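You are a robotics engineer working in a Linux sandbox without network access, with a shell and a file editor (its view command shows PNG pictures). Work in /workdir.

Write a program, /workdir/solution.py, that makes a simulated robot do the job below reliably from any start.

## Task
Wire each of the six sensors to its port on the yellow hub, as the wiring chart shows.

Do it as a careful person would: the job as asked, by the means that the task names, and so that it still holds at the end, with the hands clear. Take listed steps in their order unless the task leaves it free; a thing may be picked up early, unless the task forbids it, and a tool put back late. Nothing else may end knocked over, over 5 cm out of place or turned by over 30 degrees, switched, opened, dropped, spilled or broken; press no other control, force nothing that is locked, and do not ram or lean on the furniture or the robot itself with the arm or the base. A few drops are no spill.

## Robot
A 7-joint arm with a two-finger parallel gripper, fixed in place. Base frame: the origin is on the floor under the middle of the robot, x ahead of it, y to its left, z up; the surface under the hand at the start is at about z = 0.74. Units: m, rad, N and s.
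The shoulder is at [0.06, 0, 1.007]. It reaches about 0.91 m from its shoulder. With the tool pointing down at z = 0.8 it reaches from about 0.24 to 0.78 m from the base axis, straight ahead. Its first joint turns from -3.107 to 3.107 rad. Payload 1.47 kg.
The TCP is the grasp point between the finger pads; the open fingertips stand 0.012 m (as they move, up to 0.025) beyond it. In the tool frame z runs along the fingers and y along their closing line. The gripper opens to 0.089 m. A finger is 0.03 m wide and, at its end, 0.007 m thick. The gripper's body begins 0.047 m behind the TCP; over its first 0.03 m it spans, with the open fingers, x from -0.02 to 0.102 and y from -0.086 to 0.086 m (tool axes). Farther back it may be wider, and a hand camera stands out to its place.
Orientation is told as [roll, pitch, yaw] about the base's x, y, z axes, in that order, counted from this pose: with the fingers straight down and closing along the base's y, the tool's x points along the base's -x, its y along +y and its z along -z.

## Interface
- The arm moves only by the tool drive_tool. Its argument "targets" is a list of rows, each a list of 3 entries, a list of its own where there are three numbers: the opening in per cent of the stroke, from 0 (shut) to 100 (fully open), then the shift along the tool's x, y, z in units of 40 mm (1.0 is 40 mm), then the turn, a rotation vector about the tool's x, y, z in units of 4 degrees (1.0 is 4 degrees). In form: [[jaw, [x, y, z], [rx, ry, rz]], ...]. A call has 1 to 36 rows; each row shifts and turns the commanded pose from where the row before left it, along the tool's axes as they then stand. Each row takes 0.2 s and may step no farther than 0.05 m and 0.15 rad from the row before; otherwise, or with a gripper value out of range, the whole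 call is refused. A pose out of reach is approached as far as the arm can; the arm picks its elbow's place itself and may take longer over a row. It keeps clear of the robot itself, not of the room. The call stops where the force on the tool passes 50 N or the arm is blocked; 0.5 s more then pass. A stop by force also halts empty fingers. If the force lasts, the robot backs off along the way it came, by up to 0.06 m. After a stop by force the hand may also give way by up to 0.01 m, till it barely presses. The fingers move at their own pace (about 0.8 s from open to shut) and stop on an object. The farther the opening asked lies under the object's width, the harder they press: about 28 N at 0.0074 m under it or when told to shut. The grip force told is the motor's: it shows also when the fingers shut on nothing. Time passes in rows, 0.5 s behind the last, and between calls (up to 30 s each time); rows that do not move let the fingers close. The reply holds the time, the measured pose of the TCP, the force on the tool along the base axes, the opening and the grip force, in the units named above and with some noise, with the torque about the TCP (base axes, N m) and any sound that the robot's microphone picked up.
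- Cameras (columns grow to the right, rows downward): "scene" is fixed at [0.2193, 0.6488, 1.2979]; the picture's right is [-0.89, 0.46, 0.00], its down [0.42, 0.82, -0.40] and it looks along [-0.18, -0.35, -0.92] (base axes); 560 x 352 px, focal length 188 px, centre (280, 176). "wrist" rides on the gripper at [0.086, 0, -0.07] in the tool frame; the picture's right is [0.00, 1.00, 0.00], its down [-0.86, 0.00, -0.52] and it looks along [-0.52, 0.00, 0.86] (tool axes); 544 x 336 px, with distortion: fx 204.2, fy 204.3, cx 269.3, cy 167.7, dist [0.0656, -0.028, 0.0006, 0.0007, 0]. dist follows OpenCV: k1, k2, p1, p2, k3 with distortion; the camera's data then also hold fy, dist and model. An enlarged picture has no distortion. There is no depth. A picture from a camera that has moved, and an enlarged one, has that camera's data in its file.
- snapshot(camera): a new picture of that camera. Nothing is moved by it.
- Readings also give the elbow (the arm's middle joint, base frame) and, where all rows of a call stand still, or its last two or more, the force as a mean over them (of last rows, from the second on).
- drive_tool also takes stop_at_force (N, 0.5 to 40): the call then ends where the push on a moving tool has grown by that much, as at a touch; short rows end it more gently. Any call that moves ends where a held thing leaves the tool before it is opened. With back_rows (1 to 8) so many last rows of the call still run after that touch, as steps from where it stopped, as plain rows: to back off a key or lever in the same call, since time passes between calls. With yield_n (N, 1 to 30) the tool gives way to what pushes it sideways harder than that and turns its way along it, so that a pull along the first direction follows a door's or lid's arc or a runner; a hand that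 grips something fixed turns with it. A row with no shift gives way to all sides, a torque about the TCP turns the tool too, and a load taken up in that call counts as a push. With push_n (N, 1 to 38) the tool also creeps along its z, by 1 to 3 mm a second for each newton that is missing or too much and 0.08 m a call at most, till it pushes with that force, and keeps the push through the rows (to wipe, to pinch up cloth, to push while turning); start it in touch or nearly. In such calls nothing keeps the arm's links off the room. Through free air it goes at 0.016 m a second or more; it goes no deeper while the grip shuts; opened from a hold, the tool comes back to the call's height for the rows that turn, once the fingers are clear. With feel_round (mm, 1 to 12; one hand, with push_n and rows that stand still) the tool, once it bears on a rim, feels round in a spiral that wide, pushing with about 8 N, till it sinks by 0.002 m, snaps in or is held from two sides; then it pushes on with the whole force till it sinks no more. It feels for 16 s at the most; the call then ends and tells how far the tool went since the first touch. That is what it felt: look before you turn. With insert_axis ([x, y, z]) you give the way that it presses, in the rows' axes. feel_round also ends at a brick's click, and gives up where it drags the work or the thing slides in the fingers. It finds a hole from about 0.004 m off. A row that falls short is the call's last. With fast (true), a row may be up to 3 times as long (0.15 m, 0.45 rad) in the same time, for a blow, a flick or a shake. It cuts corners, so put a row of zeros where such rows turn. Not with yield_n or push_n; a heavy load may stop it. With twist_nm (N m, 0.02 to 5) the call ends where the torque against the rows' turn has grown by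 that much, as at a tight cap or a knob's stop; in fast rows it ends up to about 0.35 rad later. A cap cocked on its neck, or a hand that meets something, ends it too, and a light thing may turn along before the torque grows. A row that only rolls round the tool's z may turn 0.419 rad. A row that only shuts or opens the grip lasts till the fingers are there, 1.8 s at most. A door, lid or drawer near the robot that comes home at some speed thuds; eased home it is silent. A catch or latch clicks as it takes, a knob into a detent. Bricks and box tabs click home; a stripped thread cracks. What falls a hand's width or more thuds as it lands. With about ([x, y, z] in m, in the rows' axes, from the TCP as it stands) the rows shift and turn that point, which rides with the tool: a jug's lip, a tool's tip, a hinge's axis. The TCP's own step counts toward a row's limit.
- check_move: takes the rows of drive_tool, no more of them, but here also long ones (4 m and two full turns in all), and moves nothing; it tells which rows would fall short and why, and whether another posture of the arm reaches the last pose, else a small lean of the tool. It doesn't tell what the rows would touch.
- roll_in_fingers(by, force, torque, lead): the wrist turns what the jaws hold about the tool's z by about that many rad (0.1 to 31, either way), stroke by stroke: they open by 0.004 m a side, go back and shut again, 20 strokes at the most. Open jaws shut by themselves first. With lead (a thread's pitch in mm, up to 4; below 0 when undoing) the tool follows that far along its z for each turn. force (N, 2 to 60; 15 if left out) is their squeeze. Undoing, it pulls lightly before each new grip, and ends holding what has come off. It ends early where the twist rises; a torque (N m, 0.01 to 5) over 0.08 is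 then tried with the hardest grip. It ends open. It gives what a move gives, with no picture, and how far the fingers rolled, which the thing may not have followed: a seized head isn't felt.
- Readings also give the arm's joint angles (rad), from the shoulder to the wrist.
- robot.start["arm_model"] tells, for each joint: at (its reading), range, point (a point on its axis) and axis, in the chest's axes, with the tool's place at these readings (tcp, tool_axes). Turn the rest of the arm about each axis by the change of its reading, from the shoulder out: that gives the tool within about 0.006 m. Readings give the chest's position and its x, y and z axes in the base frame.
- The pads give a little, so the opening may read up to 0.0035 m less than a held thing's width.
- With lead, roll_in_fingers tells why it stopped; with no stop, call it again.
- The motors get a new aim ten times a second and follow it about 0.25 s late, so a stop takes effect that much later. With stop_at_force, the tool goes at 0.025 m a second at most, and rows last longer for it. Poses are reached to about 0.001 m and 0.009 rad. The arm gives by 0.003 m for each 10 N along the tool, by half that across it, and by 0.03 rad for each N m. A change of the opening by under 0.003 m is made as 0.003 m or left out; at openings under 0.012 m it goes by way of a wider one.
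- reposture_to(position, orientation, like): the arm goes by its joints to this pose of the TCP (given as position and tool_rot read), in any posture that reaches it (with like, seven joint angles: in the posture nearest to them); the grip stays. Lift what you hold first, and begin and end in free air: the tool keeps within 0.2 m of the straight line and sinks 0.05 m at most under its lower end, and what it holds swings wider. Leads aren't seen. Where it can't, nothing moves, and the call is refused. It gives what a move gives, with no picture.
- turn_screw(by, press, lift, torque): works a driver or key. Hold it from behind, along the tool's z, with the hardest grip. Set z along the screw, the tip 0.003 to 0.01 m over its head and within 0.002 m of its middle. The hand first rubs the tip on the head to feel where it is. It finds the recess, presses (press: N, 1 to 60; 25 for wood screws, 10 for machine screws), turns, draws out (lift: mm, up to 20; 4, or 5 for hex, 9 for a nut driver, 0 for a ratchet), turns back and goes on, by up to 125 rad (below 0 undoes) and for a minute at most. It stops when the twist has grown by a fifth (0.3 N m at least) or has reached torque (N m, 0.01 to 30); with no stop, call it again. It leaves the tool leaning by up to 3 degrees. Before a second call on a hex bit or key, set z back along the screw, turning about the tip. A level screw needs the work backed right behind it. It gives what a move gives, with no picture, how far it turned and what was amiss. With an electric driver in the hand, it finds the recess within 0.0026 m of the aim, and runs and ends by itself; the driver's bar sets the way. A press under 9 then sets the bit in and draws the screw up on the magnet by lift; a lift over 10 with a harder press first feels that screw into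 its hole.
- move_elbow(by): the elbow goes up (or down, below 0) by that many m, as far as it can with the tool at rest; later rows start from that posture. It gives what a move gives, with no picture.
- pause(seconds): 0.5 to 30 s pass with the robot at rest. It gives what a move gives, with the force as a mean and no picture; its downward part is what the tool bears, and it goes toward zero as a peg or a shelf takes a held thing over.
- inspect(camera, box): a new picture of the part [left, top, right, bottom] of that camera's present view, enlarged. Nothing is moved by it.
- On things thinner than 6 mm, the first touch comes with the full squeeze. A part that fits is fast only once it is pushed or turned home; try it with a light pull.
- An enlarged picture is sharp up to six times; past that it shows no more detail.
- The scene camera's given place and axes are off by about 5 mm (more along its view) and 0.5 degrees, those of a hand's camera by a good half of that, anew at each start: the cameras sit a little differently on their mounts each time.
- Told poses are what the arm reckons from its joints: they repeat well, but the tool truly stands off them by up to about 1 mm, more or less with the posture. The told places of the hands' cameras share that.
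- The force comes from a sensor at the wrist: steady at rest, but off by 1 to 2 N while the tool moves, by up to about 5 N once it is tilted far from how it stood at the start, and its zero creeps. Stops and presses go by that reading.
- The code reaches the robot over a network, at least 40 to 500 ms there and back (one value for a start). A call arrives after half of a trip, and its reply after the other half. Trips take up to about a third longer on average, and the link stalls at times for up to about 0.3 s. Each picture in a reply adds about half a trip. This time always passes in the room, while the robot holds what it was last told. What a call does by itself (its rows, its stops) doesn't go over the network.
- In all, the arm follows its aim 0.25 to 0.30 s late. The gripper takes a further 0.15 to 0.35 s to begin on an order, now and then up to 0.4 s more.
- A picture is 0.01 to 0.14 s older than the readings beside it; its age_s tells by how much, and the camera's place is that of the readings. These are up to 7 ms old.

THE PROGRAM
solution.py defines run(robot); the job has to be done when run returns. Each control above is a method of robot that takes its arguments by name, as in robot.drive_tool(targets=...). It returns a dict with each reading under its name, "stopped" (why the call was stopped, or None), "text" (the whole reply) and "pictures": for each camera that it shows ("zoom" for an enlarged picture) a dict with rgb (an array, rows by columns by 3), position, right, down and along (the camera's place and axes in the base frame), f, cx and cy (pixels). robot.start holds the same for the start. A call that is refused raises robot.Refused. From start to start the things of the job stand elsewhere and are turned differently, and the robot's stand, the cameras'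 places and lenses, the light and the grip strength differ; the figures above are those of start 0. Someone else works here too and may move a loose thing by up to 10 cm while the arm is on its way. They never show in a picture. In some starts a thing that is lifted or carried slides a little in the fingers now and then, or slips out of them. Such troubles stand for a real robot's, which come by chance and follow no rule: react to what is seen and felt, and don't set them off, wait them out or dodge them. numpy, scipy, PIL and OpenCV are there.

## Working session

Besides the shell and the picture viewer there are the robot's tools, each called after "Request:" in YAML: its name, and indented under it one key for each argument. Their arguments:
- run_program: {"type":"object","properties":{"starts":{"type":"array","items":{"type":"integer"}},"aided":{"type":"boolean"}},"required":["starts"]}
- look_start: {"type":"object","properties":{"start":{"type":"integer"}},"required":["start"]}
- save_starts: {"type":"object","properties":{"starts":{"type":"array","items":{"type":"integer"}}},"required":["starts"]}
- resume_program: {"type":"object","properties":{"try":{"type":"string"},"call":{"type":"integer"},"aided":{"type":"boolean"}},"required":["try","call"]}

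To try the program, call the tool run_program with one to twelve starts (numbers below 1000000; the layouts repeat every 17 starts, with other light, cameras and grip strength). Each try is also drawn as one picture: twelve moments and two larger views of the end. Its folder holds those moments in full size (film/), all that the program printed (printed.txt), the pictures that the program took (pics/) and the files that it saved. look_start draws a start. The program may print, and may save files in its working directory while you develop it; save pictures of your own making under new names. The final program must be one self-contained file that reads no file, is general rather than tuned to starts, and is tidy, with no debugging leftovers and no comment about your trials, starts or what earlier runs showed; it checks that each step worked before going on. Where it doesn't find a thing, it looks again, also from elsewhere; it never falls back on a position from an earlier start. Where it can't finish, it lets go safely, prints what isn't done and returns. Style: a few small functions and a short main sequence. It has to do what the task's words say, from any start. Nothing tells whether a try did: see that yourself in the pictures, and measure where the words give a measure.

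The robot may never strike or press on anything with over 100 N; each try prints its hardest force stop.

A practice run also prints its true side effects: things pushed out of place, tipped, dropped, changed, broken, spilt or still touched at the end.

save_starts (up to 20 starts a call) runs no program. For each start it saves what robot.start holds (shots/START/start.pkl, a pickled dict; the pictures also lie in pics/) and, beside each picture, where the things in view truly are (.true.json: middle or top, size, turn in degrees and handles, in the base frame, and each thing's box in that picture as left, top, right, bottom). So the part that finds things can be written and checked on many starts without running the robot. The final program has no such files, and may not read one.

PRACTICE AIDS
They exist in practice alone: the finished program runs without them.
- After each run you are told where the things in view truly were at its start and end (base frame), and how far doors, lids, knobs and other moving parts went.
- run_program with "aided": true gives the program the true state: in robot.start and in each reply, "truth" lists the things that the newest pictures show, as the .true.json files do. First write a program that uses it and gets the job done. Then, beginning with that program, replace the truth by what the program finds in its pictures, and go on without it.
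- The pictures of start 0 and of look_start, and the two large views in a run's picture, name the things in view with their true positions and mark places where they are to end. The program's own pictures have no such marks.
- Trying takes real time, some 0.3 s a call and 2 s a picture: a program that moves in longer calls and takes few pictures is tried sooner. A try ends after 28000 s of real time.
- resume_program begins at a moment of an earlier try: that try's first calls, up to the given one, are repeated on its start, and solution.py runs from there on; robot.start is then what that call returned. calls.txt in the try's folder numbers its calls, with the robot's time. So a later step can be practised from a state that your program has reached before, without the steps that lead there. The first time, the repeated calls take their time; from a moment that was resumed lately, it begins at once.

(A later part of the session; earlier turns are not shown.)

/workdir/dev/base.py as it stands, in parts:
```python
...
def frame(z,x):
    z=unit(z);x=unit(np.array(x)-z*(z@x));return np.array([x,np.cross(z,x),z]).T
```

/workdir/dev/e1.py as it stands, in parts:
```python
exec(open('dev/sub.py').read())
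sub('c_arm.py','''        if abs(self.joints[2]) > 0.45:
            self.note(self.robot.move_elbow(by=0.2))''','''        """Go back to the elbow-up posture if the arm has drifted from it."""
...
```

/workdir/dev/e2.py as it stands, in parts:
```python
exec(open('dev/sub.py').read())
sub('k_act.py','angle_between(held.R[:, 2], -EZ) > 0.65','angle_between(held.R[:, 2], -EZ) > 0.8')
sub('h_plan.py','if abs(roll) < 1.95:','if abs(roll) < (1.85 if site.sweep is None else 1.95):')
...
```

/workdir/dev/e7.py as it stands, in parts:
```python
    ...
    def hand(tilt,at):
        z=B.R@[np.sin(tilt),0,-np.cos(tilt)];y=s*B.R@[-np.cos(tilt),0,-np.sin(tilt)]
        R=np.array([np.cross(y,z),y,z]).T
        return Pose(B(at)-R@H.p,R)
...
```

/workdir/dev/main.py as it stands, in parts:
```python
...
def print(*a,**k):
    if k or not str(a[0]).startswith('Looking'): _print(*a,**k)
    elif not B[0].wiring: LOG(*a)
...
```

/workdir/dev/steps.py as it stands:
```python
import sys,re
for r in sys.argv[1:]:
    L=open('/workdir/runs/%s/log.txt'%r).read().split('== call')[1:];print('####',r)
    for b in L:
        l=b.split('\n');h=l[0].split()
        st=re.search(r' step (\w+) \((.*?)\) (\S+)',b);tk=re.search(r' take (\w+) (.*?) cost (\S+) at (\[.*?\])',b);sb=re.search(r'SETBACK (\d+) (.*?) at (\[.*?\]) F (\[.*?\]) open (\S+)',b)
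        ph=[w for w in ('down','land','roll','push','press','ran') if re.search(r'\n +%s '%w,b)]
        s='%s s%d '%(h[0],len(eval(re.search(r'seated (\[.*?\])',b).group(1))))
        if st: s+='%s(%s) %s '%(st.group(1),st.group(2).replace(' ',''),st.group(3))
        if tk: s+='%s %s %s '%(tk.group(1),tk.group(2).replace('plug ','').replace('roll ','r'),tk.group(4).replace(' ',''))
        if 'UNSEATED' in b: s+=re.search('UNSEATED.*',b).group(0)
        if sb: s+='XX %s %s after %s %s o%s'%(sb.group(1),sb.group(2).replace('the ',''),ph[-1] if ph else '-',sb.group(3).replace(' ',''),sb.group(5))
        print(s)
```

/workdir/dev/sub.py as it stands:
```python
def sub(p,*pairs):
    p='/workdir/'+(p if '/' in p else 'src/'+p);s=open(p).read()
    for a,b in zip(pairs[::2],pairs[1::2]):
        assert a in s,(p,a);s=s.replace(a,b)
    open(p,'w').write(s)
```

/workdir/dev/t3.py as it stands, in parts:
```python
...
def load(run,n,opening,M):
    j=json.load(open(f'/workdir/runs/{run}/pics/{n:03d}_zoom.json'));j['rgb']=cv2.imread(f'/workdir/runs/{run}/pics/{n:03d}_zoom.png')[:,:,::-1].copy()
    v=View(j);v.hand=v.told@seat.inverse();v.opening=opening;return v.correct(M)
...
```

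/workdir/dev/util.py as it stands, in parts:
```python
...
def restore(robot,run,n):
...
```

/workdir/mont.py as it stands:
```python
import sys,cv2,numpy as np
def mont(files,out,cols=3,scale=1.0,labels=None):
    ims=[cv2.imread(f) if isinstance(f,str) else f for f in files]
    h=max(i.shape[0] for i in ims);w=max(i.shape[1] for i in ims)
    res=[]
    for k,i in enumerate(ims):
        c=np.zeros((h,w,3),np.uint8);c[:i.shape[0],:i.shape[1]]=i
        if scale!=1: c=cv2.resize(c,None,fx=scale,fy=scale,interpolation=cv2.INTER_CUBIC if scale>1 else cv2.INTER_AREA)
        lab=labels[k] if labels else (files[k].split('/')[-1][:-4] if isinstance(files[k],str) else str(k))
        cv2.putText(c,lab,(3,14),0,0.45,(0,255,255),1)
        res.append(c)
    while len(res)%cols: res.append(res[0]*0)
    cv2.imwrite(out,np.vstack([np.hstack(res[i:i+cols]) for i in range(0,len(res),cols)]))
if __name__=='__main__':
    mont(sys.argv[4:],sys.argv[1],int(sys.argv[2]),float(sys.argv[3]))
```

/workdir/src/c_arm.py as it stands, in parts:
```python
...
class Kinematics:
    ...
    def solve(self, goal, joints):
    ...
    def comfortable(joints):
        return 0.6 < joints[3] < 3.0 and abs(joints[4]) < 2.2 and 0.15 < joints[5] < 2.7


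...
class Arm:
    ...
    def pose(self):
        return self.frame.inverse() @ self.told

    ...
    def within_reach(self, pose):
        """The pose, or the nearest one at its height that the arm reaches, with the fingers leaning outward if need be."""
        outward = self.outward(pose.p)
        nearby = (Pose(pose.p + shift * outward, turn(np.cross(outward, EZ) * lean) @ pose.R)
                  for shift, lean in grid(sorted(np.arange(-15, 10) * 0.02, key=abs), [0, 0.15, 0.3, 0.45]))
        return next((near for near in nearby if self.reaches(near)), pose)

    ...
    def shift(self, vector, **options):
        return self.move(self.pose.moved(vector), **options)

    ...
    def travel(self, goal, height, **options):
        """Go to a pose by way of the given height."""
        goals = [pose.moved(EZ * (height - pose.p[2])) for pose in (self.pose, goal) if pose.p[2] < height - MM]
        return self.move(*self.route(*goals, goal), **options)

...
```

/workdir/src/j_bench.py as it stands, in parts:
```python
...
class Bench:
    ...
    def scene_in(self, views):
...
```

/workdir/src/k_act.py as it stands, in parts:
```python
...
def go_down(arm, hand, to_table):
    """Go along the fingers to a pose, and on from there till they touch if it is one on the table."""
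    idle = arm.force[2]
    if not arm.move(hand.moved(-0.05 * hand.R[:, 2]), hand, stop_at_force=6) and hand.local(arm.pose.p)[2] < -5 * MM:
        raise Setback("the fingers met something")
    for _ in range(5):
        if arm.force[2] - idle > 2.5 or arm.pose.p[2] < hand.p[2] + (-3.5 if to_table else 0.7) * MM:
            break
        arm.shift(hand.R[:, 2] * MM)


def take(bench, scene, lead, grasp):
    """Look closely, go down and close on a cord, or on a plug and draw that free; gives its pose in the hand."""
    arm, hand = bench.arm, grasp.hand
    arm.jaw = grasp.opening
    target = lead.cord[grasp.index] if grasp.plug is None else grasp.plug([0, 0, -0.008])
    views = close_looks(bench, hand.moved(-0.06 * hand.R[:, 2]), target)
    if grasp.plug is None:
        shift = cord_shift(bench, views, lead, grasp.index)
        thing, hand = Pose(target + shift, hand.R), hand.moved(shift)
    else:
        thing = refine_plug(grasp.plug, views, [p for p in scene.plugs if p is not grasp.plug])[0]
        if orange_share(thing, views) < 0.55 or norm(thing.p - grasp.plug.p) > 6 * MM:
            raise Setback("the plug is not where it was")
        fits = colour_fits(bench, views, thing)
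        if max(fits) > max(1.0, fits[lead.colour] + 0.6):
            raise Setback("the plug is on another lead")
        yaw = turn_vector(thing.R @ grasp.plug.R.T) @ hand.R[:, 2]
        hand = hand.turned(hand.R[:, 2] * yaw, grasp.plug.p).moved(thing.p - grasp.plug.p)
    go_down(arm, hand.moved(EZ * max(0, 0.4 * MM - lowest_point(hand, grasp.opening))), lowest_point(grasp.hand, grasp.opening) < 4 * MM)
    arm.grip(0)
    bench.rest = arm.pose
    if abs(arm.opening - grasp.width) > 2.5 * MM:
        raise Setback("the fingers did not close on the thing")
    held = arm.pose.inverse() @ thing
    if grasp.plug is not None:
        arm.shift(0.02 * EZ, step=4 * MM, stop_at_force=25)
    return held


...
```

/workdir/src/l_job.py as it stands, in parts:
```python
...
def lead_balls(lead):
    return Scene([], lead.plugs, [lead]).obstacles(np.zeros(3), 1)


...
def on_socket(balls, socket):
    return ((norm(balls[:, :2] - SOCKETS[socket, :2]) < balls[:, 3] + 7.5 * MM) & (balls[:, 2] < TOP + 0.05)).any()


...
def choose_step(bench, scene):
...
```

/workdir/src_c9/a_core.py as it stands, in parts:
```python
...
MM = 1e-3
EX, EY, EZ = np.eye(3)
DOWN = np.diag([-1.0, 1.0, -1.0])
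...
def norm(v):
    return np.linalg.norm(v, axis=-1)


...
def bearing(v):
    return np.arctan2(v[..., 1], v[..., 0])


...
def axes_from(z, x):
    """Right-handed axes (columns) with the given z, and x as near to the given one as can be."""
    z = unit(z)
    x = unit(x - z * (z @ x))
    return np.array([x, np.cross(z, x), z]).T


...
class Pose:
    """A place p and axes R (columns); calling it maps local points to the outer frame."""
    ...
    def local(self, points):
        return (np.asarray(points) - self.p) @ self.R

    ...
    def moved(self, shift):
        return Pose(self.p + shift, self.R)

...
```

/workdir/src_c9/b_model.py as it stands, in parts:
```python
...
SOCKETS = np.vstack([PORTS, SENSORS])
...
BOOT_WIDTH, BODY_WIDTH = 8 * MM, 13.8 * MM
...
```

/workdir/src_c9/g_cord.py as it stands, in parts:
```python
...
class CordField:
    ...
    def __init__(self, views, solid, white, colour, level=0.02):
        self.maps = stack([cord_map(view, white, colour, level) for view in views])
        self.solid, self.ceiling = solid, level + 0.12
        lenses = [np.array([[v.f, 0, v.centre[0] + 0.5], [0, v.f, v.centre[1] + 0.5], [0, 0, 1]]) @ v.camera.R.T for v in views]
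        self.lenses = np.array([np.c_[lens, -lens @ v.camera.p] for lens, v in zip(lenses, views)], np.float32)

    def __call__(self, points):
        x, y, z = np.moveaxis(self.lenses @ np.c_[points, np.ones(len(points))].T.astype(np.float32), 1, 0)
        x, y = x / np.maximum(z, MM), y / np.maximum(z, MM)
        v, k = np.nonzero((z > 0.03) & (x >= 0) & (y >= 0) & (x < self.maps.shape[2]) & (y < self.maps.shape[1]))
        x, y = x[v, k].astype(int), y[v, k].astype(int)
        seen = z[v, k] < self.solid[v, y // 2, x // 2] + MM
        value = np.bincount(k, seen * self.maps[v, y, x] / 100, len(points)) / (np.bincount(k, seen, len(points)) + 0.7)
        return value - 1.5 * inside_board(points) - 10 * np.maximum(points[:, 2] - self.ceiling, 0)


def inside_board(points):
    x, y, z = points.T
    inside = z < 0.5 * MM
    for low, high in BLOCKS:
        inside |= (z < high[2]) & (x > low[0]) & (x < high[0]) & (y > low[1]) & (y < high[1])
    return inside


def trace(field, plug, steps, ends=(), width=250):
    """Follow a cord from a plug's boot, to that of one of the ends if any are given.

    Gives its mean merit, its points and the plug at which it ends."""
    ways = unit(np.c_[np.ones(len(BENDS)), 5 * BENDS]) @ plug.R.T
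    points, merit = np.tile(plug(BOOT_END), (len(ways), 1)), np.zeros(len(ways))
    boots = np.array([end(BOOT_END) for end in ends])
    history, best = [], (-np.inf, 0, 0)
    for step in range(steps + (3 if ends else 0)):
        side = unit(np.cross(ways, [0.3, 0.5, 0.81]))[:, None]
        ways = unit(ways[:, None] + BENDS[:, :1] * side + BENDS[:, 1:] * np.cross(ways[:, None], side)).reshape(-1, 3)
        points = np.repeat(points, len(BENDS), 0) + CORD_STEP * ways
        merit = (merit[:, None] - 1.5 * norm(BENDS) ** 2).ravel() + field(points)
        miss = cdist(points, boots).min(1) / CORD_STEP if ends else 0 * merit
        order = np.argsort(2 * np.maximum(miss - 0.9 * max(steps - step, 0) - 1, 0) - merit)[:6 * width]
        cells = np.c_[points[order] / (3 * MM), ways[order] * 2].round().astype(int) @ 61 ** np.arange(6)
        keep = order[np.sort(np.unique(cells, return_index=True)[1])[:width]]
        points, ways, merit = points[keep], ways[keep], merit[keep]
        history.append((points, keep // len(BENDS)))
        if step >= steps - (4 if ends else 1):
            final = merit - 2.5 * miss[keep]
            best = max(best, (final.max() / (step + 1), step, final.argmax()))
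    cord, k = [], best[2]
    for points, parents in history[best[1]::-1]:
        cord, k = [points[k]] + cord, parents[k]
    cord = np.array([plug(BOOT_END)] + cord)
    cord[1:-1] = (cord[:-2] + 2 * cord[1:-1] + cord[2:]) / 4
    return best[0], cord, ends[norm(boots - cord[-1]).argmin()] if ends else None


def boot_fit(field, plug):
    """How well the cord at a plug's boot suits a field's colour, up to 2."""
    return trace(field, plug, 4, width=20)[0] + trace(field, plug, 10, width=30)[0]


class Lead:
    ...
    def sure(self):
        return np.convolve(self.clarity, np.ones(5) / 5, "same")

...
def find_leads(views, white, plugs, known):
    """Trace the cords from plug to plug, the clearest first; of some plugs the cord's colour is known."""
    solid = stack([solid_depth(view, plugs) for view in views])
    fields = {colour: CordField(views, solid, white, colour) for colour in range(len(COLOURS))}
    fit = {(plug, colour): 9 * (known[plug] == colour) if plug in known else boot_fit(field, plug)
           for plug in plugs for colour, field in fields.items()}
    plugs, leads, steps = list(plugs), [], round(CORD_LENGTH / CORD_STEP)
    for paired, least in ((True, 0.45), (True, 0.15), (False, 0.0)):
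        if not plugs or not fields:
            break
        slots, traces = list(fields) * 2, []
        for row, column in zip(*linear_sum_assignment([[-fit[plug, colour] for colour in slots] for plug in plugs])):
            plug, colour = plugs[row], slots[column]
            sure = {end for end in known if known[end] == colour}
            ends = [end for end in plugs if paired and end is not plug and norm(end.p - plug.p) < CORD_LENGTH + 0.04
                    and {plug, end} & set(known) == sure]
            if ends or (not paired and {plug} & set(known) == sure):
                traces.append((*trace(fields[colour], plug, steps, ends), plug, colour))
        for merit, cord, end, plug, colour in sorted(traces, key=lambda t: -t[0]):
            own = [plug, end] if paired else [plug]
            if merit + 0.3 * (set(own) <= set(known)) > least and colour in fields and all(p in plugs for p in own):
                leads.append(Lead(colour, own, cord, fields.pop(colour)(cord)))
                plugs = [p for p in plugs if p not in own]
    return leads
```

View /workdir/v/m2.png

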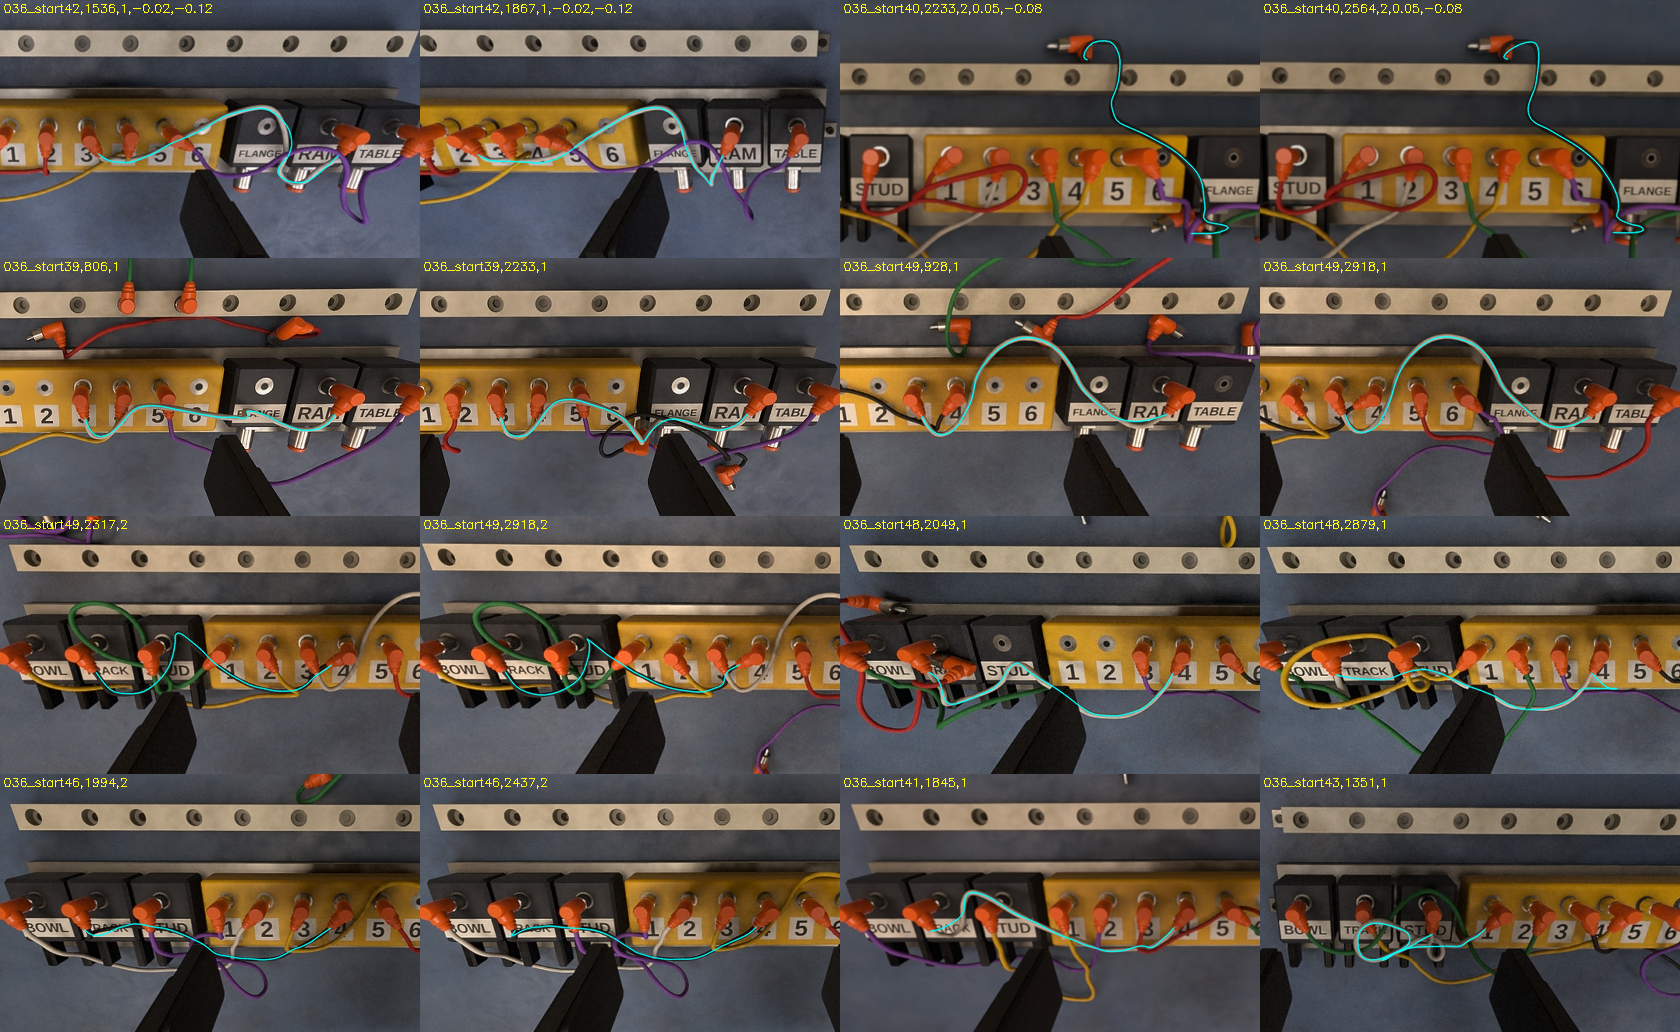

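```bash
cd /workdir && cp -r src src_c10 && cat dev/sub.py && cat > dev/t64.py <<'E'
exec(open('/workdir/dev/load.py').read());exec(open('/workdir/dev/util.py').read())
seen={}
for f in sorted(glob.glob('runs/03[3-6]_start*/st00*.pkl')):
    run=f.split('/')[1];s=int(run.split('start')[1])%17
    if s in seen: continue
    seen[s]=1;b,sc=restore(None,run,int(f[-8:-4]));a=b.arm
    sh=a.frame.local(a.model.points[0]);out=[]
    for x in (-0.17,-0.2,-0.23):
        j=[a.model.solve(a.frame@Pose([x,y,0.027],DOWN),[bearing(a.frame([x,y,0])-a.model.points[0]),.4,0,1.6,0,1.2,0]) for y in np.arange(-.36,.37,.06)]
        out.append('%.2f'%max(q[3] for q in j if q is not None))
    print(s,'shoulder',sh.round(2),'max j4',out)
E
python3 dev/t64.py
```

```text
def sub(p,*pairs):
    p='/workdir/'+(p if '/' in p else 'src/'+p);s=open(p).read()
    for a,b in zip(pairs[::2],pairs[1::2]):
        assert a in s,(p,a);s=s.replace(a,b)
    open(p,'w').write(s)
15 shoulder [-0.51  0.14  0.27] max j4 ['2.73', '2.83', '2.93']
8 shoulder [-0.49 -0.15  0.27] max j4 ['2.79', '2.89', '2.99']
14 shoulder [-0.59  0.05  0.27] max j4 ['2.44', '2.54', '2.65']
16 shoulder [-0.49 -0.1   0.27] max j4 ['2.79', '2.89', '2.99']
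0 shoulder [-0.56 -0.04  0.26] max j4 ['2.55', '2.66', '2.76']
1 shoulder [-0.56 -0.01  0.27] max j4 ['2.55', '2.66', '2.76']
2 shoulder [-0.49 -0.1   0.27] max j4 ['2.79', '2.89', '2.99']
3 shoulder [-0.56  0.06  0.27] max j4 ['2.55', '2.66', '2.76']
4 shoulder [-0.61  0.01  0.27] max j4 ['2.37', '2.48', '2.59']
5 shoulder [-0.54  0.05  0.27] max j4 ['2.62', '2.72', '2.83']
7 shoulder [-0.54 -0.    0.27] max j4 ['2.62', '2.72', '2.82']
9 shoulder [-0.49 -0.05  0.27] max j4 ['2.79', '2.89', '2.99']
11 shoulder [-0.49 -0.    0.27] max j4 ['2.79', '2.89', '2.99']
12 shoulder [-0.51 -0.11  0.27] max j4 ['2.73', '2.83', '2.93']
6 shoulder [-0.51  0.04  0.27] max j4 ['2.73', '2.83', '2.93']
10 shoulder [-0.51 -0.01  0.27] max j4 ['2.73', '2.83', '2.93']
13 shoulder [-0.51  0.09  0.27] max j4 ['2.72', '2.83', '2.93']
```

```bash
cd /workdir && for rc in 40:1786 41:50 41:313 48:1670 48:1732; do r=${rc%:*}; c=${rc#*:}; echo == $rc; awk -v c=$c '$1>=c-4 && $1<=c' runs/036_start$r/moves.txt | cut -c1-330; done
```

```text
== 40:1786
1783 drive 5 3047.0 [ 0.22  -0.742  0.929] [-1.35  0.84 -0.13  1.06  0.46  0.92 -0.86] [-1. -1. -2.] 
1786 drive 14 3062.6 [ 0.557 -0.508  0.911] [-0.74  1.21 -0.37  0.33  0.35  1.61  1.39] [0. 1. 1.] out of reach, approached as far as the arm can: row 12 (row 12: the arm is stretched; short by 0.017 m and 0.052 rad)
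== 41:50
47 drive 23 49.4 [ 0.73  -0.018  1.174] [-0.52  0.15  0.56  1.64 -0.31  0.6  -2.82] [1. 1. 0.] 
48 repos 0 50.9 [ 0.73  -0.018  1.174] [-0.    0.13 -0.01  1.65 -0.16  0.58 -2.91] [1. 1. 0.] 
50 drive 9 64.7 [ 0.772 -0.076  0.933] [-0.52  1.35  1.73  0.74 -1.57  1.73 -3.06] [0. 0. 0.] out of reach, approached as far as the arm can: row 7 (row 7: joint 7 at its end (1 is at the shoulder); short by 0.027 m and 0.087 rad)
== 41:313
310 drive 4 422.8 [ 0.732 -0.393  0.927] [-0.75  0.96  0.34  0.89 -0.04  0.95 -0.58] [0. 0. 0.] 
313 drive 25 440.4 [ 0.775 -0.091  0.908] [-0.09  1.18 -0.21  0.38  0.21  1.53  2.7 ] [-0.  0. -0.] out of reach, approached as far as the arm can: row 23 (row 23: the arm is stretched; short by 0.01 m and 0.087 rad)
== 48:1670
1667 drive 5 2638.5 [0.784 0.295 0.93 ] [ 0.38  0.91  0.1   0.96 -0.34  0.89  0.58] [ 0. -1. -2.] 
1670 drive 10 2655.4 [0.773 0.    0.911] [-0.03  1.16  0.16  0.4  -0.14  1.56 -0.11] [ 0. -0. -2.] out of reach, approached as far as the arm can: row 8 (row 8: the arm is stretched; short by 0.02 m and 0.035 rad)
== 48:1732
1729 drive 5 2705.9 [0.784 0.321 0.93 ] [ 0.6   1.   -0.3   0.82  0.05  0.93  0.47] [ 0.  0. -2.] 
1732 drive 10 2721.7 [ 0.773 -0.     0.91 ] [ 0.03  1.2  -0.16  0.34  0.15  1.58 -0.14] [ 1. -0. -1.] out of reach, approached as far as the arm can: row 8 (row 8: the arm is stretched; short by 0.019 m and 0.017 rad)
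```

```bash
cd /workdir && cat > dev/t65.py <<'E'
import glob,re,sys,numpy as np
rows=[]
for f in sorted(glob.glob('runs/03[56]_start*/log.txt')):
    for blk in open(f).read().split('== call ')[1:]:
        m=re.search(r'held \d+ found ([\d.]+) .* roll (\S+) pitch (\S+) x (\S+) depth \[(.*?)\] open (\S+)\n roll \d+ wall (\[.*?\])',blk)
        if not m: continue
        s=re.search(r'SETBACK \d+ (.*?) at',blk);d=[float(x) for x in m[5].split()]
        t=re.search(r'take \w+ plug \S+ roll (\S+) cost (\S+)',blk);dn=re.search(r'down .* depth \[(.*?)\]',blk)
        rows.append((d[0]*2/3+d[1]/3,f.split('/')[1],blk.split()[0],float(m[2]),float(m[3]),float(m[4]),d,m[7],s and s[1],t[2],dn[1],'half' if 'land' not in blk else 'first'))
rows.sort(key=lambda r:r[0])
for lo,hi in ((-9,3),(3,4),(4,5),(5,6),(6,7),(7,9),(9,30)):
    R=[r for r in rows if lo<=r[0]<hi];print(lo,hi,len(R),'failed',sum(bool(r[8]) for r in R))
for r in rows:
    if r[8]: print('%.1f'%r[0],*r[1:])
E
python3 dev/t65.py
```

```text
-9 3 14 failed 13
3 4 32 failed 16
4 5 30 failed 8
5 6 36 failed 5
6 7 26 failed 3
7 9 33 failed 5
9 30 32 failed 12
0.5 036_start48 995 -1.75 0.31 22.4 [1.7, -1.9] [20, 169] the plug did not turn 2.2  2.7 -0.6 half
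1.1 035_start37 415 -1.42 0.1 23.7 [1.5, 0.3] [20, -289] the plug did not turn 0.4 2.3 0.8 half
1.8 035_start19 383 1.42 -0.1 22.3 [1.4, 2.6] [-50, -100] the plug did not turn 0.4 2.4 2.7 half
1.9 035_start24 208 2.1 -0.49 21.6 [-0.0, 5.8] [20, 201] the thing slipped out 0.6 2.7 1.  half
1.9 036_start46 2521 -1.93 0.32 24.6 [3.2, -0.6] [20, -261] the cord caught 0.5 5.6 2.6 half
2.1 035_start28 268 1.48 -0.35 22.8 [0.7, 4.9] [20, 169] the plug did not turn 0.7 1.  4.1 half
2.2 035_start21 127 1.5 -0.22 24.4 [1.3, 4.0] [20, 141] the plug did not turn 0.7 1.2 4.9 half
2.3 036_start39 1868 -1.12 -0.04 21.3 [2.1, 2.6] [20, 141] the plug did not click in 0.4 5.9 5.7 half
2.4 035_start17 363 -1.57 0.23 24.2 [3.3, 0.5] [20, -201] the plug did not turn 0.4 3.9 1.7 half
2.6 035_start28 395 1.45 -0.18 22.9 [1.9, 4.0] [20, 169] the plug did not turn 0.5 1.4 3.6 half
2.7 035_start20 384 -1.47 -0.11 23.6 [2.2, 3.6] [20, -229] the cord caught 0.4 2.  2.9 half
2.8 035_start21 497 -1.73 -0.06 23.2 [2.6, 3.3] [20, 169] the plug did not turn 0.7 2.4 2.3 half
3.0 036_start45 1048 1.73 0.2 24.7 [3.8, 1.3] [20, 100] the plug did not turn 0.6 4.8 2.7 first
3.0 035_start22 48 1.4 0.2 22.8 [3.8, 1.4] [20, -60] the plug did not turn 1.4  1.6 -0.6 first
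3.0 035_start24 352 1.95 0.35 23.0 [4.4, 0.2] [20, 201] the plug did not turn 1.4 4.3 1.9 half
3.0 035_start26 476 0.84 0.09 24.3 [3.4, 2.3] [20, 201] the plug did not turn 0.6 3.2 4.4 half
3.1 035_start17 439 -1.19 -0.46 23.3 [1.3, 6.7] [20, -201] the plug did not turn 0.8 1.  5.4 half
3.2 035_start19 257 1.41 0.04 24.4 [3.3, 2.9] [-50, -100] the plug did not turn 0.4 3.2 3.  half
3.2 035_start20 304 -1.52 0.12 23.8 [3.7, 2.3] [20, -169] the plug has turned in the fingers 0.5 3.2 1.8 half
3.2 035_start21 201 1.23 -0.26 23.2 [2.2, 5.3] [20, 229] the plug did not turn 0.5 1.8 4.2 half
3.2 035_start34 228 1.4 0.19 23.4 [4.0, 1.7] [20, 201] the plug did not turn 1.0 3.9 1.5 half
3.6 035_start28 469 1.26 -0.42 22.7 [1.9, 7.0] [20, 229] the plug did not turn 0.6 2.5 5.4 half
3.6 036_start46 1633 0.48 0.2 23.5 [4.4, 2.0] [20, 100] the thing slipped out 0.3 6.6 4.6 first
3.7 035_start24 430 1.73 -0.19 22.9 [2.9, 5.2] [-50, 80] the plug has turned in the fingers 1.2 2.2 4.6 half
3.7 035_start37 294 -1.01 0.23 24.3 [4.6, 1.9] [20, -289] the cord caught 0.3 4.3 1.6 half
3.7 036_start41 2574 1.6 0.38 24.9 [5.2, 0.7] [20, -141] the plug did not turn 0.8 5.2 0.8 half
3.7 035_start29 350 -1.76 -0.04 22.9 [3.6, 4.0] [-50, -80] the plug did not turn 0.7 3.1 3.6 half
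3.8 036_start41 1845 1.47 0.41 23.7 [5.4, 0.5] [20, -141] the plug did not turn 1.8  4.7 -0.9 first
4.0 035_start22 334 1.56 0.21 23.6 [4.8, 2.3] [20, 201] the plug did not turn 0.4 4.  1.4 half
4.1 035_start22 194 1.46 -0.42 22.5 [2.4, 7.5] [20, -20] the plug did not turn 0.4 4.  7.4 first
4.1 035_start18 49 1.54 0.26 24.4 [5.2, 2.0] [20, -20] the plug did not turn 0.7 4.8 0.9 first
4.1 036_start47 981 1.91 0.02 22.7 [4.2, 4.0] [20, -80] the plug did not turn 0.9 2.8 2.3 first
4.2 035_start18 124 -1.23 -0.38 24.5 [2.7, 7.2] [20, 20] the plug did not turn 0.8 1.6 5.8 first
4.6 035_start26 156 1.09 0.43 22.9 [6.3, 1.2] [20, 201] the plug did not turn 0.7 5.6 0.4 half
4.7 035_start18 205 -1.47 -0.15 24.6 [4.1, 5.8] [20, 20] the plug did not click in 0.4 4.  5.4 first
4.7 036_start41 1605 1.41 -0.35 24.5 [3.3, 7.5] [20, -80] the plug did not turn 1.5  5.6 11.9 half
4.8 035_start21 372 1.68 -0.19 23.1 [4.0, 6.3] [-50, 80] the plug has turned in the fingers 0.5 3.4 5.2 half
5.1 036_start41 1992 1.56 0.6 22.6 [7.5, 0.3] [20, -169] the plug did not turn 1.9 8.5 2.4 first
5.1 036_start44 607 1.7 0.34 24.5 [6.5, 2.4] [20, 60] the plug did not turn 1.5 7.3 3.2 first
5.3 036_start45 2135 -1.92 0.06 24.4 [5.5, 4.8] [20, -201] the cord caught 0.8 7.9 7.9 half
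5.4 035_start26 401 1.62 0.26 24.5 [6.4, 3.3] [20, 201] the plug did not turn 0.6 5.3 0.9 half
5.4 036_start50 1038 1.6 0.54 23.6 [7.6, 1.1] [20, 141] the plug did not turn 0.9 7.3 0.7 half
6.1 036_start42 1536 1.55 0.01 23.9 [6.1, 6.0] [20, -289] the plug did not click in 0.3 4.8 5.6 first
6.3 036_start42 2192 1.37 0.06 23.0 [6.5, 5.8] [20, -100] the plug did not click in 0.3 7.7 6.9 first
6.9 036_start46 1786 -1.45 0.1 23.5 [7.3, 6.0] [20, 141] the plug has turned in the fingers 0.5  9.4 10.9 half
7.3 036_start41 993 0.69 -0.27 24.3 [6.2, 9.4] [20, -60] the plug did not click in 0.6  7.7 11.5 first
7.3 036_start48 1954 -1.56 0.02 24.7 [7.4, 7.1] [20, 229] the plug is not well in the hand 0.4 7.4 6.8 half
8.0 036_start46 688 -1.74 -0.44 22.9 [6.2, 11.5] [20, 229] the plug did not turn 0.4 6.1 7.3 half
8.1 036_start40 1636 -1.57 -0.2 22.4 [7.3, 9.6] [20, -100] the cord caught 0.7 5.5 7.6 first
8.1 036_start42 2582 0.34 -0.2 23.9 [7.3, 9.8] [-50, -60] the plug did not click in 0.5  8.2 10.6 first
9.1 036_start48 439 -1.55 0.03 23.8 [9.2, 8.9] [20, 169] the plug has turned in the fingers 0.3 8.1 7.6 half
9.1 036_start45 1903 -1.64 0.3 25.5 [10.3, 6.7] [20, -141] the plug did not turn 1.4  7.8 -0.1 half
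9.8 036_start39 2134 -0.89 0.04 23.7 [9.9, 9.5] [20, -141] the plug did not click in 0.4 8.7 6.7 first
9.9 036_start48 2642 -1.16 0.55 22.0 [12.1, 5.5] [20, -100] the cord caught 0.7 8.  2.7 first
9.9 036_start49 1207 -2.1 -0.19 22.0 [9.2, 11.4] [20, 60] the cord caught 0.6 8.8 7.5 first
10.1 036_start43 851 1.93 -0.64 20.1 [7.5, 15.2] [-50, -100] the cord caught 0.5 6.4 5.5 half
10.2 036_start39 1098 1.56 0.44 22.2 [11.9, 6.7] [20, 60] the plug did not click in 0.8 8.6 4.7 first
10.5 036_start41 658 0.92 0.59 24.1 [12.9, 5.8] [20, 261] the cord caught 0.8 11.9  4.9 half
10.9 036_start47 1190 1.3 -0.24 22.8 [9.9, 12.8] [20, -229] the plug has turned in the fingers 0.6  9.4 11.3 half
11.1 036_start46 2347 1.38 -0.48 25.4 [9.2, 14.9] [-50, -100] the plug has turned in the fingers 1.0 10.5 15.7 half
11.5 036_start42 1867 1.58 -0.21 24.9 [10.7, 13.2] [20, -141] the plug did not click in 0.4 10.6 12.5 first
13.8 036_start45 1558 1.82 -0.74 21.9 [10.8, 19.7] [-12, 302] the cord caught 1.0  9.9 15.7 half
```

```bash
cd /workdir && for rc in 39:1868 41:993 39:2134 39:1098; do r=${rc%:*}; c=${rc#*:}; awk -v a=$c '/^== call/{p=($3==a)} p' runs/036_start$r/log.txt | grep -E "push|press|cap|SETB|held" | tail -7 | cut -c1-190; echo; done; python3 dev/steps.py 036_start39 | grep -A1 "not click"
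```

```text
 push 1881 socket 8 heading 0.15
  held 1883 found 0.65 tip moved [-0.   0.1 -2. ] roll -0.02 pitch -0.01 x 20.2 depth [3.5 3.5] open 8.0
  held 1885 found 0.74 tip moved [-0.1  0.1  0.5] roll -0.03 pitch -0.00 x 19.9 depth [2.9 2.9] open 8.0
  press False 0.3:0 5.2:0 7.1:6(-3,-1|0.3,0.1) 6.9:13(-5,-1|1.5,0.2) 8.2:18 12.5:20 13.2:28 14.7:3
  held 1894 found 0.69 tip moved [ 0.1 -0.3 -6.1] roll -0.03 pitch 0.04 x 18.6 depth [8.6 8.1] open 7.6
  cap False 0.2:0 4.3:-0 9.6:0(0,-0|0.2,-0.1) 14.9:0(-0,-1|-1.0,-0.1) 19.4:0 19.3:0
 SETBACK 1906 the plug did not click in at [0, 156, 175] F [-1.3 -0.7 -0.3] open 0.0

  held 1011 found 0.82 tip moved [ 0.4 -0.5  0.9] roll 0.02 pitch -0.28 x 23.8 depth [6.1 9.5] open 7.6
  held 1013 found 0.74 tip moved [-0.5  1.  -0.6] roll -0.00 pitch -0.29 x 23.4 depth [ 6.7 10.2] open 7.6
  held 1015 found 0.83 tip moved [ 0.1 -0.6  0.3] roll 0.01 pitch -0.29 x 23.5 depth [6.4 9.9] open 7.6
  press False 0.1:0 5.0:0 6.8:6(-4,0|0.5,0.1) 9.0:9(-3,0|0.7,-0.2) 10.4:15 12.6:17 17.1:18 17.4:3
  held 1024 found 0.74 tip moved [ 2.   0.3 -4.4] roll -0.01 pitch -0.19 x 22.2 depth [10.9 13.2] open 7.6
  cap False 0.2:0 4.9:0 10.5:-0(-0,-0|0.3,0.9) 14.8:0(0,0|-0.1,-0.7) 20.6:0 20.2:0
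 SETBACK 1036 the plug did not click in at [-1, -56, 176] F [-0.5 -0.2  0.5] open 0.0

 push 2148 socket 5 heading 0.15
  held 2150 found 0.83 tip moved [1.8 0.8 1.6] roll -0.01 pitch 0.09 x 23.3 depth [7.1 6. ] open 8.0
  held 2152 found 0.85 tip moved [-0.2 -0.2  0.7] roll 0.00 pitch 0.09 x 23.2 depth [6.5 5.4] open 8.0
  press False 0.7:0 3.8:2 5.6:8(-6,-1|-0.3,-0.3) 7.9:13(-7,-1|0.4,-0.7) 9.0:18 13.3:19 14.3:25 13.9:4
  held 2161 found 0.87 tip moved [-0.   1.2 -4.2] roll -0.02 pitch 0.13 x 21.8 depth [10.2  8.7] open 8.0
  cap False -0.1:0 5.5:0 10.7:-0(0,-0|0.5,0.1) 14.8:0(-0,-0|-0.1,-0.4) 20.5:-0 20.4:-0
 SETBACK 2173 the plug did not click in at [-1, -92, 176] F [-1.2 -1.  -1. ] open 0.0

  held 1120 found 0.78 tip moved [-2.2  0.6  1.5] roll 0.01 pitch 0.28 x 24.0 depth [10.8  7.4] open 8.0
  held 1122 found 0.76 tip moved [-0.2 -0.3 -0.2] roll 0.02 pitch 0.29 x 23.5 depth [10.9  7.3] open 8.0
  press False -0.1:0 3.4:3 5.9:8(-4,-0|0.2,-0.2) 7.4:13(-5,1|0.6,1.3) 9.5:18 11.6:24 10.6:2
  held 1130 found 0.81 tip moved [-1.   1.1 -1.3] roll -0.02 pitch 0.28 x 22.8 depth [12.3  8.9] open 8.0
  cap True -0.1:0 4.9:0 9.8:1(0,0|-0.2,-0.5) 10.2:8(-1,-1|1.3,-0.2) 10.3:15 10.8:21 11.7:26 13.3:31 12.8:9
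  cap False 7.1:0 OFF [-4.3  0.9 -7.1] joints [ 0.11  0.37 -0.11  1.91  0.05  0.88 -0.03] 5.1:0 10.0:1(-0,-0|0.8,-0.4) 10.1:7(-0,-1|1.2,-0.5) 10.1:14 11.0:21 11.5:26 12.0:32 11.4:10
 SETBACK 1154 the plug did not click in at [-4, 57, 168] F [-0.6 -0.4 -0.1] open 0.0

1098 s6 plug_in(1,6) 2.6 red w8 r1.50 [139,-198,26] XX 1154 plug did not click in after press [-4,57,168] o0.0
1215 s6 plug_in(1,6) -0.6 XX 1228 plug did not click in after - [-4,56,169] o0.0
1288 s6 plug_in(1,6) 0.4 
--
1868 s9 plug_in(8,0) 0.4 green w8 r-1.08 [-178,277,41] XX 1906 plug did not click in after press [0,156,175] o0.0
1967 s9 bring_over(8,0) 2.9 green cord 56 [-13,137,87] 
--
2134 s10 plug_in(5,9) 5.2 black w8 r-0.76 [120,-108,35] XX 2173 plug did not click in after press [-1,-92,176] o0.0
2233 s10 plug_in(5,9) 5.9 black w14 r-0.00 [-63,-111,78] 
```

```bash
cd /workdir && cat > dev/t66.py <<'E'
import glob,re,collections
C=collections.Counter();ex=collections.defaultdict(list)
for f in sorted(glob.glob('runs/03[56]_start*/log.txt')):
    for blk in open(f).read().split('== call ')[1:]:
        ps=re.findall(r'\n  press (\w+) (.*)',blk)
        if not ps: continue
        caps=re.findall(r'\n  cap (\w+) (.*)',blk);s=re.search(r'SETBACK \d+ (.*?) at',blk)
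        tr=re.sub(r'\(.*?\)|OFF \[.*?\] joints \[.*?\]','',ps[-1][1])
        k=(ps[-1][0],len(ps),caps[0][0] if caps else '-',s[1] if s else 'ok');C[k]+=1
        ex[k].append(f.split('/')[1]+' '+blk.split()[0]+' '+tr+(' || '+re.sub(r'\(.*?\)','',caps[0][1]) if caps else ''))
for k,n in C.most_common():
    print(k,n)
    if k[0]=='False': 
        for e in ex[k][:14]: print('     ',e[:170])
import numpy as np
F=[float(e.split()[-2].split(':')[1]) for k in ex if k[0]=='True' for e in ex[k]];print(np.percentile(F,[5,25,50,75,95]))
E
python3 dev/t66.py
```

```text
('True', 1, '-', 'ok') 145
('False', 1, 'True', 'ok') 18
      036_start39 640 -0.3:0 3.3:5 5.6:9 7.4:13 8.0:20 8.6:23 8.4:5 || 0.2:0 5.4:0 8.4:3 8.4:10 9.5:15 13.6:16 13.5:4
      036_start40 115 0.4:0 4.0:3 5.7:8 8.1:12 8.4:17 9.5:23 8.9:4 || 0.1:0 4.5:-0 8.1:3 8.3:8 9.5:14 13.2:15 13.1:5
      036_start41 373 -0.1:0 4.6:-0 8.4:2 10.1:8 11.2:15 15.2:15 15.8:3 || -0.4:0 5.5:-0 8.2:3 8.2:11 13.1:10 13.0:4
      036_start41 757 0.8:0 4.1:1 6.1:7 8.5:12 9.0:18 9.5:22 9.5:4 || 0.1:0 4.7:0 7.9:3 7.9:10 8.2:17 8.6:23 13.2:25 13.1:6
      036_start42 704 0.6:0 3.1:3 5.6:8 7.9:13 8.5:19 9.8:23 9.6:4 || -0.1:0 5.8:0 7.0:6 7.0:13 7.5:18 8.5:25 12.6:27 12.3:7
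      036_start43 48 -0.9:0 3.8:4 6.3:8 7.8:15 8.6:21 11.1:23 10.6:2 || -0.4:0 4.4:0 8.1:3 8.0:12 12.9:12 12.7:3
      036_start43 265 -0.8:0 4.7:2 7.1:9 9.1:14 9.5:19 10.5:24 10.0:2 || -0.4:0 4.9:-0 7.3:5 7.2:12 7.3:20 7.8:27 12.8:-0 12.8:0
      036_start43 535 0.4:0 3.6:3 5.8:9 8.0:13 8.8:19 10.2:23 9.7:2 || -0.5:0 5.5:0 7.1:6 7.1:13 7.3:20 8.1:27 12.9:1 12.8:0
      036_start43 612 -0.8:0 4.4:2 6.3:9 8.4:14 9.0:19 11.5:22 11.1:3 || -0.1:0 4.8:0 7.3:4 7.3:12 8.2:19 12.8:0 12.8:0
      036_start43 776 -0.2:0 4.0:2 5.9:8 8.1:12 9.1:19 10.5:23 10.0:3 || -0.8:0 5.7:0 7.8:4 8.0:12 12.5:10 12.3:4
      036_start45 318 -0.8:0 4.1:3 6.2:8 7.7:14 8.4:21 10.0:22 9.5:6 || -1.1:0 5.3:-0 7.1:5 7.2:12 12.5:13 12.5:2
      036_start45 655 -0.6:0 4.5:3 7.0:8 8.4:15 8.8:20 11.3:23 10.8:3 || 0.2:0 5.2:0 7.3:4 7.2:12 7.2:19 12.8:18 12.3:5
      036_start45 884 1.0:0 3.1:2 6.2:8 7.4:13 8.1:20 9.9:23 9.3:4 || 0.3:0 5.0:-0 7.4:3 7.5:11 7.5:18 12.4:31 9.7:0
      036_start46 1713 0.5:0 3.7:4 6.3:6 8.4:13 8.9:20 9.4:25 9.4:3 || 0.6:0 4.3:0 7.6:4 7.4:11 7.5:17 7.7:24 13.0:1 13.0:1
('True', 1, 'False', 'ok') 7
('False', 1, 'True', 'the plug did not click in') 6
      035_start18 205 0.5:0 4.6:2 6.8:7 9.0:13 9.5:18 11.7:21 16.6:21 16.9:5 || -0.5:0 4.2:0 9.2:0 10.0:7 10.2:13 11.2:19 11.4:25 12.0:30 11.2:11
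      036_start39 1098 -0.1:0 3.4:3 5.9:8 7.4:13 9.5:18 11.6:24 10.6:2 || -0.1:0 4.9:0 9.8:1 10.2:8 10.3:15 10.8:21 11.7:26 13.3:31 12.8:9
      036_start42 1536 -0.2:0 4.0:0 5.7:7 7.9:11 9.9:18 11.3:24 10.5:2 || 0.5:0 4.6:0 8.9:2 9.2:10 9.8:17 10.7:23 9.7:6
      036_start42 1867 1.2:0 3.2:4 5.5:12 7.4:16 9.7:19 10.9:28 9.6:2 || -0.1:0 4.6:-0 7.1:5 7.9:11 9.6:16 12.1:20 11.3:5
      036_start42 2192 -0.1:0 3.6:2 5.9:8 8.2:14 11.0:16 14.0:19 19.1:19 18.7:1 || 0.2:0 4.8:0 8.9:2 8.9:10 9.2:17 10.6:23 12.1:28 11.6:6
      036_start42 2582 -0.4:0 3.7:3 6.0:9 7.3:13 8.9:19 13.4:19 18.9:19 18.3:3 || 0.3:0 4.9:-0 7.0:4 7.3:9 8.4:15 9.8:20 12.0:24 10.0:3
('True', 2, '-', 'ok') 3
('False', 1, 'False', 'the plug did not click in') 3
      036_start39 1868 0.3:0 5.2:0 7.1:6 6.9:13 8.2:18 12.5:20 13.2:28 14.7:3 || 0.2:0 4.3:-0 9.6:0 14.9:0 19.4:0 19.3:0
      036_start39 2134 0.7:0 3.8:2 5.6:8 7.9:13 9.0:18 13.3:19 14.3:25 13.9:4 || -0.1:0 5.5:0 10.7:-0 14.8:0 20.5:-0 20.4:-0
      036_start41 993 0.1:0 5.0:0 6.8:6 9.0:9 10.4:15 12.6:17 17.1:18 17.4:3 || 0.2:0 4.9:0 10.5:-0 14.8:0 20.6:0 20.2:0
('False', 2, 'True', 'ok') 2
      036_start40 1443 0.1:0 3.3:3 6.2:8 8.1:16 11.6:18 15.6:22 14.9:-1 || 0.1:0 4.4:0 8.4:3 8.2:9 12.9:11 12.9:3
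      036_start44 686 -0.1:0 4.6:3 6.8:8 8.0:14 8.5:19 10.5:21 13.4:24 13.1:4 || 0.2:0 5.0:0 7.9:3 8.2:10 9.1:16 13.4:16 13.1:5
('False', 1, '-', 'the cord caught') 2
      036_start41 658 -8.5:0  -3.5:-0 -1.5:0 1.1:-0 4.2:3 4.7:4 6.4:8 7.0:11 7.4:18 7.3:23 7.4:4
      036_start48 2642 -7.9:0  -1.4:-0 0.7:0 3.3:0 4.4:5 5.2:6 5.4:8 5.8:7 7.9:11 8.0:12 8.6:16 9.0:21 9.0:21
('False', 1, 'False', 'ok') 1
      035_start17 48 0.3:0 4.7:0 7.2:7 8.6:12 9.1:19 16.3:10 18.0:3 || -0.3:0 5.2:-0 10.5:-0 12.7:5 12.8:12 12.8:19 12.6:26 12.6:34 13.1:7
('True', 3, '-', 'ok') 1
('False', 3, 'True', 'ok') 1
      035_start28 119 0.1:0 4.2:3 6.0:8 8.8:12 9.4:20 10.0:25 9.7:2 || 0.4:0 5.5:-0 8.1:3 7.9:10 8.0:19 9.2:25 13.3:1 13.3:1
('False', 3, '-', 'the plug did not find the socket') 1
      036_start40 2127 -0.1:0 2.4:4 2.5:14 2.8:3
('False', 3, 'False', 'the plug did not click in') 1
      036_start44 1777 -0.2:0 4.3:4 6.7:7 8.3:14 9.4:19 9.6:25 9.3:3 || -0.1:0 5.5:0 7.2:5 7.3:12 7.4:18 7.5:25 7.8:32 8.9:9
('False', 1, '-', 'the plug is not well in the hand') 1
      036_start48 1954 -0.2:0 1.8:5 3.7:9 8.4:9 10.9:12 11.5:19 18.6:15 21.9:1
[10.   12.   13.   15.25 20.  ]
```

```bash
cd /workdir && python3 - <<'E'
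exec(open('dev/sub.py').read())
sub('g_cord.py',
'self.solid, self.ceiling = solid, level + 0.12','self.solid, self.level = solid, level',
'return value - 1.5 * inside_board(points) - 10 * np.maximum(points[:, 2] - self.ceiling, 0)',
'return value - 1.5 * inside_board(points) - np.interp(points[:, 2] - self.level, [0.075, 0.12, 0.3], [0, 0.25, 3])',
'def trace(field, plug, steps, ends=(), width=250):','def trace(field, plug, steps, width, ends=()):',
'trace(field, plug, 4, width=20)[0] + trace(field, plug, 10, width=30)[0]','trace(field, plug, 4, 20)[0] + trace(field, plug, 10, 30)[0]',
'for paired, least in ((True, 0.45), (True, 0.15), (False, 0.0)):','for paired, least, width in ((True, 0.4, 250), (True, 0.15, 1300), (False, 0.0, 1300)):',
'trace(fields[colour], plug, steps, ends)','trace(fields[colour], plug, steps, width, ends)')
sub('k_act.py',
'''        arm.shift(hand.R[:, 2] * MM)
''','''        arm.shift(hand.R[:, 2] * MM)
    if arm.force[2] - idle > 10:
        arm.shift(-hand.R[:, 2] * 2.5 * MM)
''',
'''    if grasp.plug is not None:
        arm.shift(0.02 * EZ''','''    if grasp.width == BODY_WIDTH:
        held = Pose(held.p * [1, 0, 1], axes_from(held.R[:, 2] * [1, 0, 1], held.R[:, 0]))
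    if grasp.plug is not None:
        arm.shift(0.02 * EZ''')
sub('c_arm.py',
'and 0.15 < joints[5] < 2.7','and max(0.15, joints[3] - 2.5) < joints[5] < 2.7',
'''        goals = [pose.moved(EZ * (height - pose.p[2])) for pose in (self.pose, goal) if pose.p[2] < height - MM]
''','''        here, goals = self.pose, []
        if here.p[2] < height - MM:
            goals.append(here.moved(EZ * (height - here.p[2])))
        if goal.p[2] < height - MM:
            goals.append(self.within_reach(goal.moved(EZ * (height - goal.p[2]))))
''')
E
cat > dev/t61.py <<'E'
exec(open('/workdir/dev/load.py').read());exec(open('/workdir/dev/util.py').read())
for n in (1536,1648,1867,2124,2192,2523):
    b,sc=restore(None,'036_start42',n);t=time.time();sc=b.scene_in(sc.views)
    l=[l for l in sc.leads if l.colour==1][0]
    d=norm(l.cord[:,:2]-SOCKETS[5,:2]);k=d.argmin()
    print(n,'%.1fs dmin %.1f'%(time.time()-t,d[k]*1e3),'z',(l.cord[k-3:k+4,2]*1e3).round(),'sure',l.sure[k-3:k+4].round(2),on_socket(lead_balls(l),5))
    s=choose_step(b,sc);print(s.action.__name__,s.cost,s.grasp.index,s.grasp.hand.p)
E
python3 dev/t61.py > /tmp/o1 & python3 dev/t24.py 036_start40,2233,x 036_start40,2431,x 036_start40,2564,x 036_start40,2947,x 036_start40,3260,x 036_start46,2236; wait; cat /tmp/o1
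```

```text
036_start40 2233 [0, 1, 2, 3, 4, 6, 7, 8, 10, 11] lay_out black () 10.33 grasp 3.56 14  15.0s
036_start40 2431 [0, 1, 2, 3, 4, 6, 7, 8, 10, 11] lay_out black () 11.04 grasp 4.26 12  15.8s
036_start40 2564 [0, 1, 2, 3, 4, 6, 7, 8, 10, 11] lay_out black () 11.07 grasp 4.29 14  14.4s
036_start40 2947 [0, 1, 2, 3, 4, 6, 7, 8, 10, 11] lay_out black () 9.93 grasp 5.10 12  13.9s
036_start40 3260 [0, 1, 2, 3, 4, 6, 7, 8, 10, 11] lay_out black () 12.09 grasp 5.32 14  14.9s
036_start46 2236 [0, 1, 2, 3, 4, 5, 6, 7, 8, 10, 11] straighten green (9, 5) 2.22 grasp 0.47 None w8 open 22 d12 8.0 slope 0.21 low 4.4 hook 2.1 roll -1.61 0.3s
1536 15.0s dmin 2.1 z [47. 47. 47. 47. 47. 48. 49.] sure [0.56 0.38 0.22 0.16 0.31 0.42 0.5 ] True
pull_aside 1.1773722007665333 36 [ 0.0215 -0.1196  0.0738]
1648 16.1s dmin 6.1 z [49. 48. 48. 48. 49. 49. 49.] sure [0.69 0.51 0.34 0.26 0.2  0.31 0.37] True
pull_aside 0.6619984533513908 36 [ 0.0113 -0.1216  0.073 ]
1867 15.0s dmin 2.0 z [49. 50. 50. 50. 50. 51. 51.] sure [0.57 0.42 0.27 0.19 0.24 0.37 0.51] True
pull_aside 0.8499507555337148 36 [ 0.0205 -0.1232  0.0712]
2124 14.6s dmin 2.3 z [51. 52. 52. 52. 52. 53. 53.] sure [0.51 0.36 0.3  0.3  0.42 0.53 0.53] True
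pull_aside 1.114220397124368 36 [ 0.0099 -0.1229  0.0728]
2192 10.1s dmin 2.2 z [52. 53. 53. 52. 52. 52. 52.] sure [ 0.49  0.39  0.24  0.14  0.09  0.05 -0.07] True
pull_aside 0.7895649916376468 38 [ 0.0086 -0.1166  0.073 ]
2523 13.6s dmin 5.2 z [52. 51. 50. 50. 50. 50. 50.] sure [0.54 0.42 0.3  0.3  0.38 0.53 0.64] True
pull_aside 0.7457670801732145 28 [ 0.0092 -0.1173  0.0728]
```

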